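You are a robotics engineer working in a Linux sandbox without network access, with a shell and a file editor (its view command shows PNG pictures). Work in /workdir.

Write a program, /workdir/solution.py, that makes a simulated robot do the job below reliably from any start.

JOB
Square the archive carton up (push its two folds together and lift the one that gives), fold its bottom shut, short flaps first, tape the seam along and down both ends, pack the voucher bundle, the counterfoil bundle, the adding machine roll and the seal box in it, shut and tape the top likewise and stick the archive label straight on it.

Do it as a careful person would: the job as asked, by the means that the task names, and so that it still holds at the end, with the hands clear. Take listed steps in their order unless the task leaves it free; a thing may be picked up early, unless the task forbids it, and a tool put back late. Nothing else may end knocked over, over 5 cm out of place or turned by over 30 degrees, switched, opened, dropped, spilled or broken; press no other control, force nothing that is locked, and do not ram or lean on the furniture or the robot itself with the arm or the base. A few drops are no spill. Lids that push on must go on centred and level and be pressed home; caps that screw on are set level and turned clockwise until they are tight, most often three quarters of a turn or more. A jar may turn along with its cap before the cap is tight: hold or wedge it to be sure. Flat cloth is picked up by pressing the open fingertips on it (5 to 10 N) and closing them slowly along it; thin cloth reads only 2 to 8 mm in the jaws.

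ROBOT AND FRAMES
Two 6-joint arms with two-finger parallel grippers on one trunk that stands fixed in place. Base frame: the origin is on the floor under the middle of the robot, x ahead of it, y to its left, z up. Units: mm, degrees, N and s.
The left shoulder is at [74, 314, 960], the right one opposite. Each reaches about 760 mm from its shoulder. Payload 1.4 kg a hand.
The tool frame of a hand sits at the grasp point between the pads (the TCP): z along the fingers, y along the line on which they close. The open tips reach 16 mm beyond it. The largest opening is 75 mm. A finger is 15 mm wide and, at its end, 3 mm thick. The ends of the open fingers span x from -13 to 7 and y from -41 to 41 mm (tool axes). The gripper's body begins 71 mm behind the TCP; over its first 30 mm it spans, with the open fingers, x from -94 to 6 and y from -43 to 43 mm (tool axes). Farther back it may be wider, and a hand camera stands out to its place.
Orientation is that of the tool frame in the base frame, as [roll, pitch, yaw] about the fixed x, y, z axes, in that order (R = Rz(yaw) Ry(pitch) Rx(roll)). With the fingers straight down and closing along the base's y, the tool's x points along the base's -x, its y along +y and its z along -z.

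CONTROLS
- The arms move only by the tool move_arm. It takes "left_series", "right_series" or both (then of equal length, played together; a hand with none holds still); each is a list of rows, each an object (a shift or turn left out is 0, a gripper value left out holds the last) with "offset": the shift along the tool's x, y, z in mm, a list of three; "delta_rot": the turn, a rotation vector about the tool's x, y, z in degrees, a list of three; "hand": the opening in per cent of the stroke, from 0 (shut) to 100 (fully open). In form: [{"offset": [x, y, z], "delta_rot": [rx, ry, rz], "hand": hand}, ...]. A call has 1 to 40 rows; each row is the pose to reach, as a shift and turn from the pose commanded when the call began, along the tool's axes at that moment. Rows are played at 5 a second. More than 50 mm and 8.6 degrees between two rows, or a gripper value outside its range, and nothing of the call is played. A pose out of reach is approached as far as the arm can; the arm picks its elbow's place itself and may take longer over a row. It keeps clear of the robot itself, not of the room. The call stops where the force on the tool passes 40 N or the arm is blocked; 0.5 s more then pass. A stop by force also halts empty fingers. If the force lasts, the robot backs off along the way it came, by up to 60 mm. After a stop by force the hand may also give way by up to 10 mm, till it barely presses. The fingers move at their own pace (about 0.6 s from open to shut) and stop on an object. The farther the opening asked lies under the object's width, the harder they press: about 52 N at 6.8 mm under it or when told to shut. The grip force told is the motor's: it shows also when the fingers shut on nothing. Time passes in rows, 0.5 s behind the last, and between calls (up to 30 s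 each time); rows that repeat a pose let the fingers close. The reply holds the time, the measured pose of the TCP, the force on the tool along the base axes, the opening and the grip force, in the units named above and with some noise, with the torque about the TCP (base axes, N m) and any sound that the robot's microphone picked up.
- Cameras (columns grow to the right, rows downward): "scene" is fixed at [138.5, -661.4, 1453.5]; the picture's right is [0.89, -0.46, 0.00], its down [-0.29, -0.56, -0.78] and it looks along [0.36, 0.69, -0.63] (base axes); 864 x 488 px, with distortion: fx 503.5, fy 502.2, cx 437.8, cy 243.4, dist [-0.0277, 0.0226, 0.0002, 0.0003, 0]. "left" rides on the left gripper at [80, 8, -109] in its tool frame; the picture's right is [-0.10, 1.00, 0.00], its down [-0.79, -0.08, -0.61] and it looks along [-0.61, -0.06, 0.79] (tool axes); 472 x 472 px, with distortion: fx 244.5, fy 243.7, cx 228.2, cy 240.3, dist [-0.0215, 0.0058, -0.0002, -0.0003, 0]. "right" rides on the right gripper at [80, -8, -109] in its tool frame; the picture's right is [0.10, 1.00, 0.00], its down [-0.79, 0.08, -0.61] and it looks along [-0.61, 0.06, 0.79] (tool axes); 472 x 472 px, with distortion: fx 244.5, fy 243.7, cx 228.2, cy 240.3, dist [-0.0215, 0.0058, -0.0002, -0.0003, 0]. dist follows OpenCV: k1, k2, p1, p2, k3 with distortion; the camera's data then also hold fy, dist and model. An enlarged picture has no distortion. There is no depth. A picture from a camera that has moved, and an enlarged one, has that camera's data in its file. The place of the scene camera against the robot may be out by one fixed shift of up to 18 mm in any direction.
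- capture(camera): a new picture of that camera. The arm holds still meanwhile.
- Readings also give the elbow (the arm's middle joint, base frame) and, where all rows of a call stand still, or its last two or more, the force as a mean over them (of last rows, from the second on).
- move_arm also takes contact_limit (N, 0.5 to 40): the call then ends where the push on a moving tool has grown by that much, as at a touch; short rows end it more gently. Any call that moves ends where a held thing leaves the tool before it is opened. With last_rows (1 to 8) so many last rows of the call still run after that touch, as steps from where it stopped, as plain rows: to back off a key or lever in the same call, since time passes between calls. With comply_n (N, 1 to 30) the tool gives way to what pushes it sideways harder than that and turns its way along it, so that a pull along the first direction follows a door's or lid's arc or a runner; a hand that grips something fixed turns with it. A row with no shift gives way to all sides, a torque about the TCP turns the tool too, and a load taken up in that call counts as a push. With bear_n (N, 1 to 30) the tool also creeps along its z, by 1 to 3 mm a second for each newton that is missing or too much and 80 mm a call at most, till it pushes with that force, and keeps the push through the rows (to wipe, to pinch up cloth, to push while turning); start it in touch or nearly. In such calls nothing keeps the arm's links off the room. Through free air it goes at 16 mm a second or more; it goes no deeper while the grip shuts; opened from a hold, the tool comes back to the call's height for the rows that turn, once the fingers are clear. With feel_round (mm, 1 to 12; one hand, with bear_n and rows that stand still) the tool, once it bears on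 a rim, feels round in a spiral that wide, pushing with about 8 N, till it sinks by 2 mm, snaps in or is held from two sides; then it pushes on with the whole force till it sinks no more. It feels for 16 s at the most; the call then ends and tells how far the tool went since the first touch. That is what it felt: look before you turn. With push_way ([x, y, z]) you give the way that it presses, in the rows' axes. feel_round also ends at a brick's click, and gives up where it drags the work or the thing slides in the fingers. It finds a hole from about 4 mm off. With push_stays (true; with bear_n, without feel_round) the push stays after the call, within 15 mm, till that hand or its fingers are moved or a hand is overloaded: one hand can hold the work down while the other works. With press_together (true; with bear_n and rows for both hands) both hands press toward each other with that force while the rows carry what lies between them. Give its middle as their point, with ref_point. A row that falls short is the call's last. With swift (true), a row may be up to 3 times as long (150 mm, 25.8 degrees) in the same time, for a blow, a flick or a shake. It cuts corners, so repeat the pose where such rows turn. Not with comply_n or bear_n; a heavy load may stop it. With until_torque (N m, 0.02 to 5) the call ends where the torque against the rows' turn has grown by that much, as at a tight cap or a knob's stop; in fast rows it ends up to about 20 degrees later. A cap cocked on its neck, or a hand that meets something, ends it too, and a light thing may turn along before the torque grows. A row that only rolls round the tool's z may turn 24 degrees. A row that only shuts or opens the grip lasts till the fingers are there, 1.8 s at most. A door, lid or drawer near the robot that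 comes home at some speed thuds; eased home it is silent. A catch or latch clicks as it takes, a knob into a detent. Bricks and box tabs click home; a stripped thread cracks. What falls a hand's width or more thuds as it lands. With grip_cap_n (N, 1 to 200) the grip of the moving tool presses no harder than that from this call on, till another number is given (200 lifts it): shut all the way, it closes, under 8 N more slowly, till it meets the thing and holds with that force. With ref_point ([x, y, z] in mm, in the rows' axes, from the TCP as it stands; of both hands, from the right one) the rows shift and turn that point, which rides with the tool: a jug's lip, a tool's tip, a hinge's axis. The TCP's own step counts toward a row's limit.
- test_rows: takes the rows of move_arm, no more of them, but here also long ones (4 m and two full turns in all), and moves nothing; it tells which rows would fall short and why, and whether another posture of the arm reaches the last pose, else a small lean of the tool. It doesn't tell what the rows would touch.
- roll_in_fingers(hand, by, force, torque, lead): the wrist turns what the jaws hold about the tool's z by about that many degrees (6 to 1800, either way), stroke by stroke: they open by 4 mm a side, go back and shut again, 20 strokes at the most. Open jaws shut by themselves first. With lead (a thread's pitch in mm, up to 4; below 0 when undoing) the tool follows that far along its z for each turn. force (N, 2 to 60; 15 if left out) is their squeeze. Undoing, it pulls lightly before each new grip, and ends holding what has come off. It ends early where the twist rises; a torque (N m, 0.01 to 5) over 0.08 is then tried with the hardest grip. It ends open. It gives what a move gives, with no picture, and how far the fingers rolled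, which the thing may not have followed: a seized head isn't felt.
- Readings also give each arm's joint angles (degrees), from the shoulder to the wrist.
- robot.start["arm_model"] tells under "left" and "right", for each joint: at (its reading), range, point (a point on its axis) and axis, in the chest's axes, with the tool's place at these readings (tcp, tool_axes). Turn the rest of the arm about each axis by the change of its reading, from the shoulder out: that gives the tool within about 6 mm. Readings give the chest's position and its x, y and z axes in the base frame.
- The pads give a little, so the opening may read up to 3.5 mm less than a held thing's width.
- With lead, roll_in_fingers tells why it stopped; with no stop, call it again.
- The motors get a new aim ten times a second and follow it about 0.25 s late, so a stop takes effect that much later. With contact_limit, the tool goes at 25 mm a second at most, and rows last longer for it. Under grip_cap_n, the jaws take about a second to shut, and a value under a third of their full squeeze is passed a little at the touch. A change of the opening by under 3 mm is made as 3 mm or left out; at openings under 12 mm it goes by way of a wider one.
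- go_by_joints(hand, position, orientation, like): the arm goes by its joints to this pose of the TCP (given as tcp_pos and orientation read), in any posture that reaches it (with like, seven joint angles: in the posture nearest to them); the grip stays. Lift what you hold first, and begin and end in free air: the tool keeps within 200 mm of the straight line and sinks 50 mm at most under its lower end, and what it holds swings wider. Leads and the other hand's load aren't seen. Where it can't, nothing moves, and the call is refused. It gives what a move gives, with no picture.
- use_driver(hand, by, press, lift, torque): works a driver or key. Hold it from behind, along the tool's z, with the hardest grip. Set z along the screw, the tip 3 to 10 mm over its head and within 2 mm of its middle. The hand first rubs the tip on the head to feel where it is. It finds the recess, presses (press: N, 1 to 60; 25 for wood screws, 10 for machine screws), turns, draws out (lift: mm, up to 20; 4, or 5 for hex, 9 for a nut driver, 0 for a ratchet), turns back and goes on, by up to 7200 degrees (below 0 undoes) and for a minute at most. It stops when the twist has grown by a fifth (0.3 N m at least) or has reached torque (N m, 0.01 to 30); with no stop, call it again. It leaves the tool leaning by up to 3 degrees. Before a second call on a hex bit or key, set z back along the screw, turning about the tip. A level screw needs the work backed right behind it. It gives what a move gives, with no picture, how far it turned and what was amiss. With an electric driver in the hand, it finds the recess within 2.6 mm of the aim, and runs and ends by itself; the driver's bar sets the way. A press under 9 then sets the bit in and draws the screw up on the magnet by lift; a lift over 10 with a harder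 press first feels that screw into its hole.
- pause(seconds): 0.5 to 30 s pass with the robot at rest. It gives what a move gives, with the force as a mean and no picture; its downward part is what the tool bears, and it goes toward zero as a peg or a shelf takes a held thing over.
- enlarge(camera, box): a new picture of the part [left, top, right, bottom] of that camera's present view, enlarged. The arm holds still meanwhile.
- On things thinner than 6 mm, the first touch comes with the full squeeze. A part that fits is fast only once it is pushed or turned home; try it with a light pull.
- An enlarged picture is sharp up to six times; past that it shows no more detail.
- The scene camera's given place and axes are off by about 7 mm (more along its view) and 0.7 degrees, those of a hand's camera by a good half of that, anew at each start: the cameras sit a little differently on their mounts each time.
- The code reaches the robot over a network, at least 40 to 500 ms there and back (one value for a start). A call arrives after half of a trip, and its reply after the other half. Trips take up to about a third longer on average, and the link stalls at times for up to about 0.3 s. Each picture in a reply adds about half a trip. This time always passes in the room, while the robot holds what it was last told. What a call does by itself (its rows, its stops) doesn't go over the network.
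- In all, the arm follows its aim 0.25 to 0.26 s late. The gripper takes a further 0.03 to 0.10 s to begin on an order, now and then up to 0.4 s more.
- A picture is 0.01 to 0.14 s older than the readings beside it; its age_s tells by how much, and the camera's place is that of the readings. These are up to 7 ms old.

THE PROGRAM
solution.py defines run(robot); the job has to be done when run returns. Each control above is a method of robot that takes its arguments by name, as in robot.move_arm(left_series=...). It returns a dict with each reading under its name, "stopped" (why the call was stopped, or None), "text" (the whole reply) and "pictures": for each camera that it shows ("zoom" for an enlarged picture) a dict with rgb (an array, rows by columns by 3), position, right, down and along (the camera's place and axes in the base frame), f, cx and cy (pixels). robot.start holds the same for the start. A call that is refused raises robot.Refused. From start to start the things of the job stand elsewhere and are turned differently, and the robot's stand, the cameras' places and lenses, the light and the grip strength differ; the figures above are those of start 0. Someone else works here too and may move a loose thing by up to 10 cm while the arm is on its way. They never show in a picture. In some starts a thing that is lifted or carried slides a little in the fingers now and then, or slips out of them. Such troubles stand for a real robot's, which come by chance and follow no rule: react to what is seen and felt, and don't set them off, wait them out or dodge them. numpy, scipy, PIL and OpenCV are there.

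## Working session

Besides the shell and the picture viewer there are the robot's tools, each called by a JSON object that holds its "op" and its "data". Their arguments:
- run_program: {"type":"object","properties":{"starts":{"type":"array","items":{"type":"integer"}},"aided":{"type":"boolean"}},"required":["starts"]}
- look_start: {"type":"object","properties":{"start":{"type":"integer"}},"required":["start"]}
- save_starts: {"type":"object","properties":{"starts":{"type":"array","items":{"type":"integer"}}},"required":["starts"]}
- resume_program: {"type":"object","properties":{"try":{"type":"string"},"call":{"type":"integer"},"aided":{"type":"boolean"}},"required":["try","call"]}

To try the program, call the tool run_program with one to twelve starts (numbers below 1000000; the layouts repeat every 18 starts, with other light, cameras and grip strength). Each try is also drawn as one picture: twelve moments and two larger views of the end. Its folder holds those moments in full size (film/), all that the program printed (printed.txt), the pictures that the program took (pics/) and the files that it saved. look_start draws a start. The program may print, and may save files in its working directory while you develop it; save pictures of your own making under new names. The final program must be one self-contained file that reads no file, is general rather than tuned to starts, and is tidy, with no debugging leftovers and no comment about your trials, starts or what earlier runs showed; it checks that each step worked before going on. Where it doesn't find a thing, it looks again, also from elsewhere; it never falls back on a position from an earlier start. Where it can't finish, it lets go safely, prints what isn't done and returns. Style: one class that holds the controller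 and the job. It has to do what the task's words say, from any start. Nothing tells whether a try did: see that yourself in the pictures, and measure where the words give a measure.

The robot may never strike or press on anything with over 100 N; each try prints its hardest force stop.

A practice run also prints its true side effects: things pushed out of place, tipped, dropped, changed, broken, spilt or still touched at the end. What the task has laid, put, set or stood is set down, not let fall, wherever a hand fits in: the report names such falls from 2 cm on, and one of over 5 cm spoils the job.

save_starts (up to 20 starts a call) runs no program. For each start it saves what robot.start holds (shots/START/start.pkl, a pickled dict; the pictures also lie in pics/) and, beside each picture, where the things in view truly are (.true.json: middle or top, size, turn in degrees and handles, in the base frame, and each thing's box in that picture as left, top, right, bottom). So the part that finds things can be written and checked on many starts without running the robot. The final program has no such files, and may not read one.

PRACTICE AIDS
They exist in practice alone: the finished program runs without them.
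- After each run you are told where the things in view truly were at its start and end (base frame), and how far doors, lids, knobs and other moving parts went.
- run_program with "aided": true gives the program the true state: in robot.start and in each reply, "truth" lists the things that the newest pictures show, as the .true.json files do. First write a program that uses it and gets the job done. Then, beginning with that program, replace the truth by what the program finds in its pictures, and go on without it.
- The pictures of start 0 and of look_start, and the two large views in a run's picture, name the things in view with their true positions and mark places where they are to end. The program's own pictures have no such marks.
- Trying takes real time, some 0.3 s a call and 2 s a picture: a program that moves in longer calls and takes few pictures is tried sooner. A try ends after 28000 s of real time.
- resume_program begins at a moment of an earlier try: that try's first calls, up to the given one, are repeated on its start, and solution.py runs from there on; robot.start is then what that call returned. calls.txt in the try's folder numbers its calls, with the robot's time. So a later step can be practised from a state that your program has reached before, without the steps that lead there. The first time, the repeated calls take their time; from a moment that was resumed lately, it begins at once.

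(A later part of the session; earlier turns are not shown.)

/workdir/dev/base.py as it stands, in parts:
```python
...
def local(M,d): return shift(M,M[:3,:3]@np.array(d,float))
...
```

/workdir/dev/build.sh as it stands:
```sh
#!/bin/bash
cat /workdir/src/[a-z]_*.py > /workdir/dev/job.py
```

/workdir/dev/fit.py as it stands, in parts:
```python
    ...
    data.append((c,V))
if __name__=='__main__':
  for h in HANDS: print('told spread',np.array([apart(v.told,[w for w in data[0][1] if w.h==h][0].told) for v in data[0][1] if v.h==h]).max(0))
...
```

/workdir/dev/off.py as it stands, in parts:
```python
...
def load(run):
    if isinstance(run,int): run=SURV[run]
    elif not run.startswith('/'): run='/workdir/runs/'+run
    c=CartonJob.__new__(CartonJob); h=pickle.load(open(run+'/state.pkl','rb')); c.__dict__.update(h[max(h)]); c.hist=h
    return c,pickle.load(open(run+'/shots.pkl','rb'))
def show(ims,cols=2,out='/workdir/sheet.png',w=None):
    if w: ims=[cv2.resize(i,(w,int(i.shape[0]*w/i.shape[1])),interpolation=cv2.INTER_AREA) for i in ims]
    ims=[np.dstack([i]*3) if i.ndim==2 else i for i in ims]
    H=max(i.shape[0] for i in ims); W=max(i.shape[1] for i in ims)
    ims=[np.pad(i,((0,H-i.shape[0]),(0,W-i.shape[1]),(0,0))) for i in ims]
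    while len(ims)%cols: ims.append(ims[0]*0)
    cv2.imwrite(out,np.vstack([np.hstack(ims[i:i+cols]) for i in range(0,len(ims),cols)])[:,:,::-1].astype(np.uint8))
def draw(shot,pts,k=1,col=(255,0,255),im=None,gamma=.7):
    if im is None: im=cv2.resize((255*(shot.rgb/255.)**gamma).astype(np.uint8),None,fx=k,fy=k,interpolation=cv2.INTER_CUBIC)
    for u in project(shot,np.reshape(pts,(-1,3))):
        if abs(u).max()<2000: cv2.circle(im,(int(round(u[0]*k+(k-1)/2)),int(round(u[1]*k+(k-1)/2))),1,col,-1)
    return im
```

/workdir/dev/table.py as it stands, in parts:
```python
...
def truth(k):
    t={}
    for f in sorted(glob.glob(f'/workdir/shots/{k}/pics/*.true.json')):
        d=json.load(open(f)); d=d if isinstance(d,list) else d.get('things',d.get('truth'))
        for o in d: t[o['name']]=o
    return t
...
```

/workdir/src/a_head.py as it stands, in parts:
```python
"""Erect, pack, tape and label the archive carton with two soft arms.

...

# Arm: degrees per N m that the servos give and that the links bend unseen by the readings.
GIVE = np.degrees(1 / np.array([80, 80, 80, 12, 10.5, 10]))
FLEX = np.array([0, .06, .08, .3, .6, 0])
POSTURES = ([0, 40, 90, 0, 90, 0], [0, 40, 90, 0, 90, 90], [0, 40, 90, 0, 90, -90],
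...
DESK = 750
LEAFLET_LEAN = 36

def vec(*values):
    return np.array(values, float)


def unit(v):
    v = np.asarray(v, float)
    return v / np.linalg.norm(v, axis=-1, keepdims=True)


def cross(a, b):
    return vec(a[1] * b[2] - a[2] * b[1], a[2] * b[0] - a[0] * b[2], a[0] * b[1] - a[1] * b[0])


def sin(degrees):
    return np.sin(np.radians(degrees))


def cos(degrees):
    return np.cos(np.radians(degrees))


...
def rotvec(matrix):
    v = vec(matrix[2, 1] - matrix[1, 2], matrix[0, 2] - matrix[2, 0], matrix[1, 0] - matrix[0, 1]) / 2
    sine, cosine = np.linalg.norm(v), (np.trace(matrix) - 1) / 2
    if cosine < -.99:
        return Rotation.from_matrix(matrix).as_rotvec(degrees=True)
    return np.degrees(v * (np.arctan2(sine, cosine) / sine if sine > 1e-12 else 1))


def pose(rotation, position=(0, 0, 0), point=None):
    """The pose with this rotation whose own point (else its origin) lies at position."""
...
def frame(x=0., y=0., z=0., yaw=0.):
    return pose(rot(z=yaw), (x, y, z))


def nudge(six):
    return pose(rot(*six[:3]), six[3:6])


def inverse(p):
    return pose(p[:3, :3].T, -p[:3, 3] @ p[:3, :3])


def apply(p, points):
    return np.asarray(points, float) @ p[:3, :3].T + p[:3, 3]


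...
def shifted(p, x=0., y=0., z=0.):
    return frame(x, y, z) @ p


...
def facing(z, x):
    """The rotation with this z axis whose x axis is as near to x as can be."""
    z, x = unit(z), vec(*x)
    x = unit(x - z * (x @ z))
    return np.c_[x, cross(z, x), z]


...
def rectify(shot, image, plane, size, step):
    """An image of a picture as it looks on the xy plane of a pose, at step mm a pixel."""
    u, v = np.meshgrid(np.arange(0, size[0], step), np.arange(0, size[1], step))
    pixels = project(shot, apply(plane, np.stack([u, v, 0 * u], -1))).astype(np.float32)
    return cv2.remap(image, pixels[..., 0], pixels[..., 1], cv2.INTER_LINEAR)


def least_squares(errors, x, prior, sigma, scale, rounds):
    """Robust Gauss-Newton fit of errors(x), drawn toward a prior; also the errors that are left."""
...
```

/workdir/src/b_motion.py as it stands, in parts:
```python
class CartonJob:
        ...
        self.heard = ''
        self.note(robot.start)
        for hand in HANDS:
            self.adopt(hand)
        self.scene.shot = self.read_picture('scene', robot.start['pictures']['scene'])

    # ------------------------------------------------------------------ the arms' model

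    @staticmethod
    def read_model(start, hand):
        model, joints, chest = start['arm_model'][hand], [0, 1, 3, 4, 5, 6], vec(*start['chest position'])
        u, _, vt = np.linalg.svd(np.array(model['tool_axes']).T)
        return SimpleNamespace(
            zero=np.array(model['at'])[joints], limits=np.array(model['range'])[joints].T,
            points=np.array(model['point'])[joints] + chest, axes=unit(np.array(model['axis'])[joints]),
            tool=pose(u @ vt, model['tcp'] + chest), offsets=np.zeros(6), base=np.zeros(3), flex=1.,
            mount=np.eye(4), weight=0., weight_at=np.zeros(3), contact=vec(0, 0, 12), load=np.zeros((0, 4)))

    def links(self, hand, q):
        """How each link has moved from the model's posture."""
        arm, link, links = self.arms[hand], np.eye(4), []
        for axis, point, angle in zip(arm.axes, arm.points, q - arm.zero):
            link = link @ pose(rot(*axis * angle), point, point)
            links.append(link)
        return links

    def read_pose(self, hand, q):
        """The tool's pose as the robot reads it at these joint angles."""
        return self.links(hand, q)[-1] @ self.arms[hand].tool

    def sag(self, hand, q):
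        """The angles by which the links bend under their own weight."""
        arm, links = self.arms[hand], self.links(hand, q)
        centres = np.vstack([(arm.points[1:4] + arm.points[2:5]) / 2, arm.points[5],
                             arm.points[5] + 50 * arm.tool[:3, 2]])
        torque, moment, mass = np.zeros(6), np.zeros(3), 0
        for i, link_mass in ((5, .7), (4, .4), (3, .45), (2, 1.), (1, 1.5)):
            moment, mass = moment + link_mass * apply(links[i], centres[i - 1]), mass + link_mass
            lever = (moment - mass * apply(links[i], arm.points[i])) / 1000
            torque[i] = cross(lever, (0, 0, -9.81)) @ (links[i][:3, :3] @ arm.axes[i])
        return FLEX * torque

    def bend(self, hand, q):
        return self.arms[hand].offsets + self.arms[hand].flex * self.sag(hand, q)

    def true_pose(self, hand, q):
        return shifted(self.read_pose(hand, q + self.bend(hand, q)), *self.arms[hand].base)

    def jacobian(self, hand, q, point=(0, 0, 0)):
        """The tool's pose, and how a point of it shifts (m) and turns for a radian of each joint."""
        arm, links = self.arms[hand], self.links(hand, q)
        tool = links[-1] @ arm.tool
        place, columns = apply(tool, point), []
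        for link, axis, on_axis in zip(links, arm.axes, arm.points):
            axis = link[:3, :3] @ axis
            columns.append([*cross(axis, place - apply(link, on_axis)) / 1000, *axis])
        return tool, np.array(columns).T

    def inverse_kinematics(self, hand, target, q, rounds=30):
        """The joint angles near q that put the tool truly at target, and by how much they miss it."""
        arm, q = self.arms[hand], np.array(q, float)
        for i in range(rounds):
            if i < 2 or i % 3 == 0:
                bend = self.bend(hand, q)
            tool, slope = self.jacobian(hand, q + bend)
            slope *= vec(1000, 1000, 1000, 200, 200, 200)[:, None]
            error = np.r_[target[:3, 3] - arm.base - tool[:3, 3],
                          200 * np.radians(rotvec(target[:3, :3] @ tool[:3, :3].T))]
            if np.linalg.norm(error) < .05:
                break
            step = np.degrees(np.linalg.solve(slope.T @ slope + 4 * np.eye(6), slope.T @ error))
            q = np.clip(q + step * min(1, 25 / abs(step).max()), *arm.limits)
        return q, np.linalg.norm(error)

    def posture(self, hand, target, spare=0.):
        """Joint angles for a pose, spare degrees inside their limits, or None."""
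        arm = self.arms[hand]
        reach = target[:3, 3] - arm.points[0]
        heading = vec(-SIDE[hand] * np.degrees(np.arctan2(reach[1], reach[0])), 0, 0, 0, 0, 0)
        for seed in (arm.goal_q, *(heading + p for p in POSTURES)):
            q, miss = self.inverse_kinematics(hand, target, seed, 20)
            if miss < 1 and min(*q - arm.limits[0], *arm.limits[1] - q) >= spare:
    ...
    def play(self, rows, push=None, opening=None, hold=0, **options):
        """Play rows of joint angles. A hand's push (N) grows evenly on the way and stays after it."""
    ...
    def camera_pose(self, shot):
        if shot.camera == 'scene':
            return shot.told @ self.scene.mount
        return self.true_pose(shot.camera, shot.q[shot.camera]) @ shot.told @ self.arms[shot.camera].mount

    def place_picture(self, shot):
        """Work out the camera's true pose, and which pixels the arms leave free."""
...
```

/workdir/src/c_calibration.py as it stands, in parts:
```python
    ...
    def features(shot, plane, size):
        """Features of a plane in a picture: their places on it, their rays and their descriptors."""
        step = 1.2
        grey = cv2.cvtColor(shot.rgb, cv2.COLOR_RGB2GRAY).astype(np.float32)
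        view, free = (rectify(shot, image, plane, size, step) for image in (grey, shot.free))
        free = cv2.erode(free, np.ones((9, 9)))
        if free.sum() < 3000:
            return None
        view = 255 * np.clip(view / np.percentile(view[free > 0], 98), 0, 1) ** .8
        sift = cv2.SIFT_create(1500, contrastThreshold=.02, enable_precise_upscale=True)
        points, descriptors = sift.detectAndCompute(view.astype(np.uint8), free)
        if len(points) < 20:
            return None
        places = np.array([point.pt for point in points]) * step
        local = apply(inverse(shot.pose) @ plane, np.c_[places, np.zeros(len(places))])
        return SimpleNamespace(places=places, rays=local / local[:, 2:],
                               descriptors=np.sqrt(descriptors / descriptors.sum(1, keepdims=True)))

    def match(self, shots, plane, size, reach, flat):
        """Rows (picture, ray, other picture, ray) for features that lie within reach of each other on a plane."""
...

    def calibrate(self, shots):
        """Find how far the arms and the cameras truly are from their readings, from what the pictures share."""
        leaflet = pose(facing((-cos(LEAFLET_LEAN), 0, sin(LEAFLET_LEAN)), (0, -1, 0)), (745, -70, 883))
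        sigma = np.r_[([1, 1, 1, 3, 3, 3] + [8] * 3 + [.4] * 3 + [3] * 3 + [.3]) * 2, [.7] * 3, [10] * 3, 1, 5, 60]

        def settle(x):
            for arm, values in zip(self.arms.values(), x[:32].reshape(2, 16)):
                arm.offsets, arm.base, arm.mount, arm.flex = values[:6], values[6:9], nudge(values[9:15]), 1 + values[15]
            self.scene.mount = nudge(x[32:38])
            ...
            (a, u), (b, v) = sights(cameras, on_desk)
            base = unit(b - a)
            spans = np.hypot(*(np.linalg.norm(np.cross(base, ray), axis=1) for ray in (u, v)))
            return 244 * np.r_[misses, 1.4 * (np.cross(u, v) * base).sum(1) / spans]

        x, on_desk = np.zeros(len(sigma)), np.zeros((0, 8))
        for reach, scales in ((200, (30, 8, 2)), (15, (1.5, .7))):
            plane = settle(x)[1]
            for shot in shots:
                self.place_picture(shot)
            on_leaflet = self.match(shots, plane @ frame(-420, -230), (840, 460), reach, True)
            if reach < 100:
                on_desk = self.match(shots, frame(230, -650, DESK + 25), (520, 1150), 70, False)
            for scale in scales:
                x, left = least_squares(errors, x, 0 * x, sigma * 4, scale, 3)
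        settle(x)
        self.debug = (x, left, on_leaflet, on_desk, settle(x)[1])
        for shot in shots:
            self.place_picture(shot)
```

```bash
cd /workdir; python3 - <<'E'
s=open('src/c_calibration.py').read()
s=s[:s.index("    def calibrate(")]
s=s.replace("[:60])","[:30])")
s+='''    @staticmethod
    def bundle(shots, leaflet, on_leaflet, on_desk, scales):
        """The cameras' poses and the leaflet's plane that explain the matches best, whatever the arms read."""
        def unpack(x):
            cameras = np.array([shot.pose @ nudge(six) for shot, six in zip(shots, x[3:].reshape(-1, 6))])
            return cameras, leaflet @ nudge([*x[:2], 0, 0, 0, x[2]])

        def sights(cameras, rows):
            return [(cameras[k, :3, 3], np.einsum('nij,nj->ni', cameras[k, :3, :3], rays))
                    for k, rays in ((rows[:, c].astype(int), rows[:, c + 1:c + 4]) for c in (0, 4))]

        def errors(x):
            cameras, plane = unpack(x)
            (a, u), (b, v) = sights(cameras, on_leaflet)
            spots = a + u * ((plane[:3, 3] - a) @ plane[:3, 2] / (u @ plane[:3, 2]))[:, None]
            misses = (unit(spots - b) - v).ravel()
            (a, u), (b, v) = sights(cameras, on_desk)
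            base = unit(b - a)
            spans = np.sqrt(1 - ((base * u).sum(1) ** 2 + (base * v).sum(1) ** 2) / 2)
            return 244 * np.r_[misses, (np.cross(u, v) * base).sum(1) / spans]

        sigma = np.r_[1, 5, 60, [1, 1, 1, 4, 4, 4] * len(shots)]
        x = 0 * sigma
        for scale in scales:
            x = least_squares(errors, x, 0 * x, sigma, scale, 2)[0]
        return unpack(x)

    def fit_arms(self, shots, cameras, leaflet):
        """Set the errors of the arms and cameras so that they explain these poses, up to their common frame."""
        def regauged(p, x):
            middle = vec(400, 0, 1000)
            return shifted(nudge(x[:6]) @ pose(p[:3, :3], (p[:3, 3] - middle) * (1 + x[6] / 100)), *middle)

        def errors(x):
            for arm, values in zip(self.arms.values(), x[13:].reshape(2, 16)):
                arm.offsets, arm.base, arm.mount, arm.flex = values[:6], values[6:9], nudge(values[9:15]), 1 + values[15]
            self.scene.mount = nudge(x[7:13])
            gaps = [inverse(self.camera_pose(shot)) @ regauged(camera, x) for shot, camera in zip(shots, cameras)]
            return np.ravel([[*rotvec(gap[:3, :3]) / .08, *gap[:3, 3] / (1.5 if shot.camera == 'scene' else .6)]
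                             for shot, gap in zip(shots, gaps)])

        sigma = np.r_[[5] * 3, [50] * 3, 3, [.7] * 3, [10] * 3,
                      ([1, .6, .6, 2.5, 2.5, 2.5] + [7] * 3 + [.3] * 3 + [3] * 3 + [.15]) * 2]
        x = 0 * sigma
        for scale in (100, 8, 2):
            x, left = least_squares(errors, x, 0 * x, sigma, scale, 2)
        for shot in shots:
            self.place_picture(shot)
        self.debug = x, left
        return regauged(leaflet, x), np.median(abs(left))

    def calibrate(self, shots):
        """Find how far the arms and the cameras truly are from their readings, from what the pictures share."""
        leaflet = pose(facing((-cos(LEAFLET_LEAN), 0, sin(LEAFLET_LEAN)), (0, -1, 0)), (745, -70, 883))
        on_desk = np.zeros((0, 8))
        for reach, scales in ((200, (30, 6, 1.5)), (15, (2, 1, .5))):
            on_leaflet = self.match(shots, leaflet @ frame(-420, -230), (840, 460), reach, True)
            if reach < 100:
                on_desk = self.match(shots, frame(230, -650, DESK + 25), (520, 1150), 70, False)
            cameras, leaflet = self.bundle(shots, leaflet, on_leaflet, on_desk, scales)
            matched = np.bincount(np.r_[on_leaflet, on_desk][:, [0, 4]].astype(int).ravel(), minlength=len(shots)) > 60
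            leaflet, misfit = self.fit_arms(list(itertools.compress(shots, matched)), cameras[matched], leaflet)
            for shot in shots:
                self.place_picture(shot)
        self.debug += (matched, misfit, leaflet)
'''
s=s.replace("""        for shot in shots:
            self.place_picture(shot)
        self.debug = x""","        self.debug = x")
s=s.replace("rays=local / local[:, 2:],","rays=unit(local),")
open('src/c_calibration.py','w').write(s)
s=open('src/a_head.py').read()
s=s.replace("FLEX = np.array([0, .06, .08, .3, .6, 0])","FLEX = np.array([0, .055, .05, .3, .5, 0])\nPLAY = np.array([0, 0, 0, .18, .14, 0])")
s=s.replace("that the links bend unseen by the readings.","that the links bend unseen by the readings; the gears' play.")
open('src/a_head.py','w').write(s)
s=open('src/b_motion.py').read()
s=s.replace("return FLEX * torque","return FLEX * torque + PLAY * np.tanh(torque / .1)")
open('src/b_motion.py','w').write(s)
E
cat > dev/tcal.py <<'E'
from off import *
for k in map(int,sys.argv[1:]):
    c,S=load(k); S=S[1:]; t=time.time(); c.calibrate(S); x,r,m,mis,P=c.debug
    print(k,'t %.0f'%(time.time()-t),m.sum(),'misfit %.2f rms %.2f'%(mis,r.std()),'mounts',x[22:29].round(1).tolist(),x[38:45].round(1).tolist(),'leaf x at foot %.0f'%(P[0,3]-((750-P[2,3])*P[2,2]-(0-P[1,3])*-P[1,2])/P[0,2]),'lean %.1f'%np.degrees(np.arcsin(P[2,2])))
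    pickle.dump((c,S),open(f'/tmp/cal{k}.pkl','wb'))
E
bash dev/build.sh; cd dev; export OMP_NUM_THREADS=1 OPENBLAS_NUM_THREADS=1; (python3 tcal.py 0 1 3 4 5 7 > /tmp/a.txt &) ; python3 tcal.py 8 9 13 14 15 16; sleep 3; cat /tmp/a.txt
```

```text
8 t 16 20 misfit 0.41 rms 1.10 mounts [-0.4, 0.1, 0.1, -1.6, 0.9, 3.0, -0.0] [-0.5, 0.4, 0.3, 1.3, -1.0, 6.7, 0.1] leaf x at foot 624 lean 31.1
9 t 16 20 misfit 0.53 rms 1.35 mounts [-0.3, 0.0, 0.0, -1.4, 2.2, 10.1, 0.2] [-0.2, -0.3, -0.2, -0.1, 0.0, 2.0, -0.3] leaf x at foot 654 lean 31.3
13 t 16 20 misfit 0.73 rms 1.53 mounts [-0.1, 0.4, 0.3, 1.8, 1.8, -2.6, -0.3] [-0.2, 0.4, 0.3, 3.3, -2.3, -4.9, 0.2] leaf x at foot 620 lean 31.1
14 t 16 20 misfit 0.44 rms 1.18 mounts [0.4, -0.0, 0.0, 0.8, -2.9, -2.6, -0.0] [0.0, -0.0, -0.0, -0.4, -4.2, -1.1, 0.0] leaf x at foot 602 lean 30.8
15 t 15 20 misfit 0.55 rms 1.25 mounts [0.2, 0.5, 0.5, -0.3, -3.9, 0.6, -0.0] [0.4, 0.2, 0.2, 1.5, -1.6, -6.5, -0.1] leaf x at foot 704 lean 31.3
16 t 16 20 misfit 0.46 rms 0.95 mounts [0.6, 0.0, -0.0, -0.8, 1.3, 0.6, -0.1] [-0.1, -0.3, -0.2, -2.5, -1.7, 3.8, 0.1] leaf x at foot 640 lean 31.4
0 t 16 20 misfit 0.59 rms 1.17 mounts [-0.1, -0.1, -0.0, -1.6, 2.2, -3.2, 0.1] [-0.2, 0.4, 0.2, 5.6, -4.0, -1.0, -0.1] leaf x at foot 684 lean 31.0
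1 t 16 20 misfit 0.60 rms 1.12 mounts [0.2, 0.1, 0.1, 0.6, -3.5, -4.0, 0.2] [-0.2, 0.0, -0.1, 4.8, 0.0, -12.8, -0.2] leaf x at foot 664 lean 31.2
3 t 16 20 misfit 0.53 rms 1.07 mounts [-0.2, 0.2, 0.2, -1.2, -2.5, 2.7, 0.0] [-0.5, -0.2, -0.1, -0.3, 1.8, -2.7, -0.2] leaf x at foot 608 lean 30.8
4 t 16 20 misfit 0.47 rms 1.34 mounts [-0.5, -0.1, -0.2, 5.5, -2.0, -0.8, 0.1] [0.3, 0.3, 0.2, 0.5, -3.0, 0.1, -0.1] leaf x at foot 704 lean 31.6
5 t 16 20 misfit 0.38 rms 0.90 mounts [-0.1, 0.0, -0.0, 2.2, -3.0, 0.9, -0.1] [0.1, 0.3, 0.3, 1.3, 0.3, -3.8, 0.0] leaf x at foot 653 lean 31.3
7 t 16 20 misfit 0.40 rms 0.98 mounts [0.1, 0.2, 0.3, -3.6, 0.6, -6.9, 0.0] [-0.5, 0.0, 0.0, -1.4, 2.5, -8.3, -0.3] leaf x at foot 647 lean 31.8
```

```bash
cd /workdir; sed -i 's/LEAFLET_LEAN = 36/LEAFLET_LEAN = 31/' src/a_head.py; sed -i 's/\[.3\] \* 3 + \[3\] \* 3 + \[.15\]/[.3] * 3 + [2.5, 2.5, 6, .15]/; s/\[.7\] \* 3, \[10\] \* 3,/[.7] * 3, 10, 10, 15,/' src/c_calibration.py; bash dev/build.sh; cd dev; export OMP_NUM_THREADS=1 OPENBLAS_NUM_THREADS=1; (python3 tcal.py 0 1 3 4 5 7 > /tmp/a.txt &) ; python3 tcal.py 8 9 13 14 15 16 | cut -c1-130; sleep 3; cat /tmp/a.txt | cut -c1-130; cat > /tmp/t.py <<'E'
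import sys; sys.path.insert(0,'/workdir/dev')
from off import *
ims=[]
for k in (0,1,3,4,5,7,8,9,13,14,15,16):
    c,S=pickle.load(open(f'/tmp/cal{k}.pkl','rb'))
    for s in S[0:2]:
        s=max([t for t in S if t.camera==s.camera],key=lambda t:np.percentile(t.rgb[205:235,205:265].mean(2),60))
        T=c.true_pose(s.camera,s.q[s.camera]); P=apply(T,[(7,0,15),(-2,0,15),(7,3,15),(7,-3,15),(7,10,-15),(7,-10,-15)])
        im=draw(s,P,6,(255,0,0),gamma=.5); s0=copy.copy(s); s0.pose=T@s.told; im=draw(s0,P[:1],6,(0,255,255),im)
        ims.append(im[6*200:6*250,6*212:6*262])
show(ims,8,w=200)
E
python3 /tmp/t.py
```

```text
8 t 16 20 misfit 0.47 rms 1.11 mounts [-0.4, 0.1, 0.2, -1.5, 1.1, 3.1, 0.0] [-0.4, 0.4, 0.3, 1.5, -0.4, 7.2, 0.1] leaf x at foot 6
9 t 16 20 misfit 0.62 rms 1.25 mounts [-0.3, 0.0, 0.0, -1.3, 2.3, 10.7, 0.2] [-0.2, -0.3, -0.1, -0.4, -0.7, 2.7, -0.3] leaf x at f
13 t 16 20 misfit 0.65 rms 1.39 mounts [-0.1, 0.4, 0.3, 1.6, 2.0, -2.9, -0.3] [-0.2, 0.4, 0.3, 3.5, -2.1, -4.6, 0.2] leaf x at foo
14 t 16 20 misfit 0.54 rms 1.17 mounts [0.4, 0.0, 0.0, 0.4, -3.0, -2.9, -0.0] [-0.0, -0.0, -0.0, -0.5, -4.6, -1.2, 0.0] leaf x at 
15 t 16 20 misfit 0.65 rms 1.30 mounts [0.1, 0.5, 0.5, -0.2, -4.4, 0.1, -0.0] [0.3, 0.2, 0.2, 1.4, -1.8, -7.9, -0.2] leaf x at foo
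16 t 16 20 misfit 0.44 rms 1.02 mounts [0.5, 0.0, 0.0, -1.2, 1.2, -0.1, -0.1] [-0.1, -0.3, -0.2, -2.4, -1.8, 3.4, -0.0] leaf x at 
0 t 17 20 misfit 0.58 rms 1.30 mounts [-0.1, -0.2, -0.0, -1.7, 2.1, -3.4, 0.1] [-0.2, 0.4, 0.1, 5.4, -4.0, -1.8, -0.2] leaf x at f
1 t 16 20 misfit 0.64 rms 1.25 mounts [0.3, 0.1, 0.1, 1.0, -2.9, -4.3, 0.1] [-0.2, 0.1, -0.1, 4.9, -0.2, -12.4, -0.2] leaf x at fo
3 t 17 20 misfit 0.55 rms 1.23 mounts [-0.2, 0.2, 0.2, -1.2, -2.4, 2.3, 0.0] [-0.4, -0.2, -0.1, -0.2, 1.6, -2.2, -0.1] leaf x at f
4 t 16 20 misfit 0.44 rms 1.22 mounts [-0.6, -0.0, -0.2, 5.3, -2.2, -1.3, 0.1] [0.3, 0.3, 0.2, 0.7, -3.5, 0.3, -0.1] leaf x at foo
5 t 17 20 misfit 0.54 rms 0.86 mounts [-0.1, 0.0, -0.1, 2.0, -3.6, 0.9, -0.1] [0.1, 0.3, 0.2, 1.0, 0.5, -4.2, 0.0] leaf x at foot 
7 t 16 20 misfit 0.46 rms 1.43 mounts [0.1, 0.2, 0.3, -3.5, 0.6, -7.1, 0.0] [-0.5, -0.0, 0.0, -0.7, 2.0, -8.5, -0.2] leaf x at foo
```

View /workdir/sheet.png

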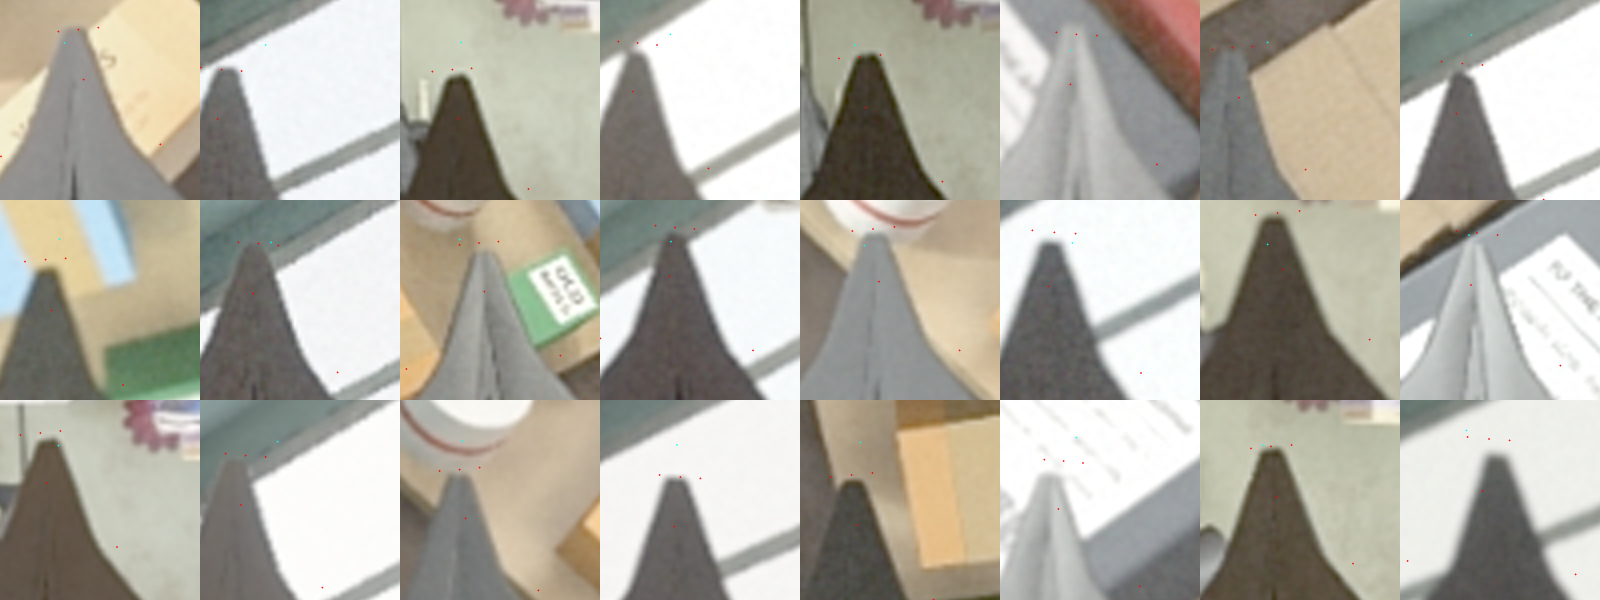

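```bash
cd /workdir
cat > /tmp/t.py <<'E'
import sys; sys.path.insert(0,'/workdir/dev')
from off import *
def grid(s,F,lo,hi,res=.5,step=20):
    im=rectify(s,s.rgb,F@frame(*lo),np.subtract(hi,lo),res); im=(255*(im/255.)**.7).astype(np.uint8); ov=im.copy()
    for a in range(-1000,1000,step):
        x=int((a-lo[0])/res); y=int((a-lo[1])/res); cv2.line(ov,(x,0),(x,9999),(0,255,255),1); cv2.line(ov,(0,y),(9999,y),(0,255,255),1)
    im=cv2.addWeighted(im,.8,ov,.2,0)
    for a in range(-1000,1000,step):
        x=int((a-lo[0])/res); y=int((a-lo[1])/res); cv2.putText(im,str(a),(x+2,11),0,.33,(255,255,0),1); cv2.putText(im,str(a),(0,y-2),0,.38,(255,255,0),1)
    return im
if __name__=='__main__':
    c,S=pickle.load(open('/tmp/cal5.pkl','rb')); s=S[9]
    print({k:(v['centre'],v.get('size')) for k,v in c.truth.items() if 'flap' in k or 'wall' in k or k=='archive carton' or 'board' in k})
    show([grid(s,frame(445,-49,757,4),(-140,-280),(140,130),.55),grid(s,frame(402,-422,812,2),(-70,-280),(230,130),.55),grid(s,frame(555,246,786,10),(-150,-130),(150,280),.55)],3)
E
cp /tmp/t.py dev/grid.py; python3 /tmp/t.py
```

```text
{'archive carton': ([445.0, -49.0, 752.0], [220.0, 91.0, 4.0]), 'front bottom flap': ([361.0, -55.0, 752.0], None), 'back bottom flap': ([372.0, -204.0, 761.0], None), 'left bottom flap': ([362.0, -19.0, 758.0], None), 'right bottom flap': ([378.0, -239.0, 754.0], None), 'back wall': ([455.0, -198.0, 761.0], None), 'left wall': ([442.0, -14.0, 758.0], None), 'right wall': ([458.0, -233.0, 754.0], None), 'front top flap': ([528.0, -43.0, 752.0], None), 'back top flap': ([539.0, -192.0, 761.0], None), 'tape board': ([486.0, -489.0, 764.0], [330.0, 280.0, 28.0]), 'goods board': ([555.0, 246.0, 764.0], [160.0, 280.0, 28.0]), 'right top flap': ([537.0, -227.0, 754.0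], None)}
```

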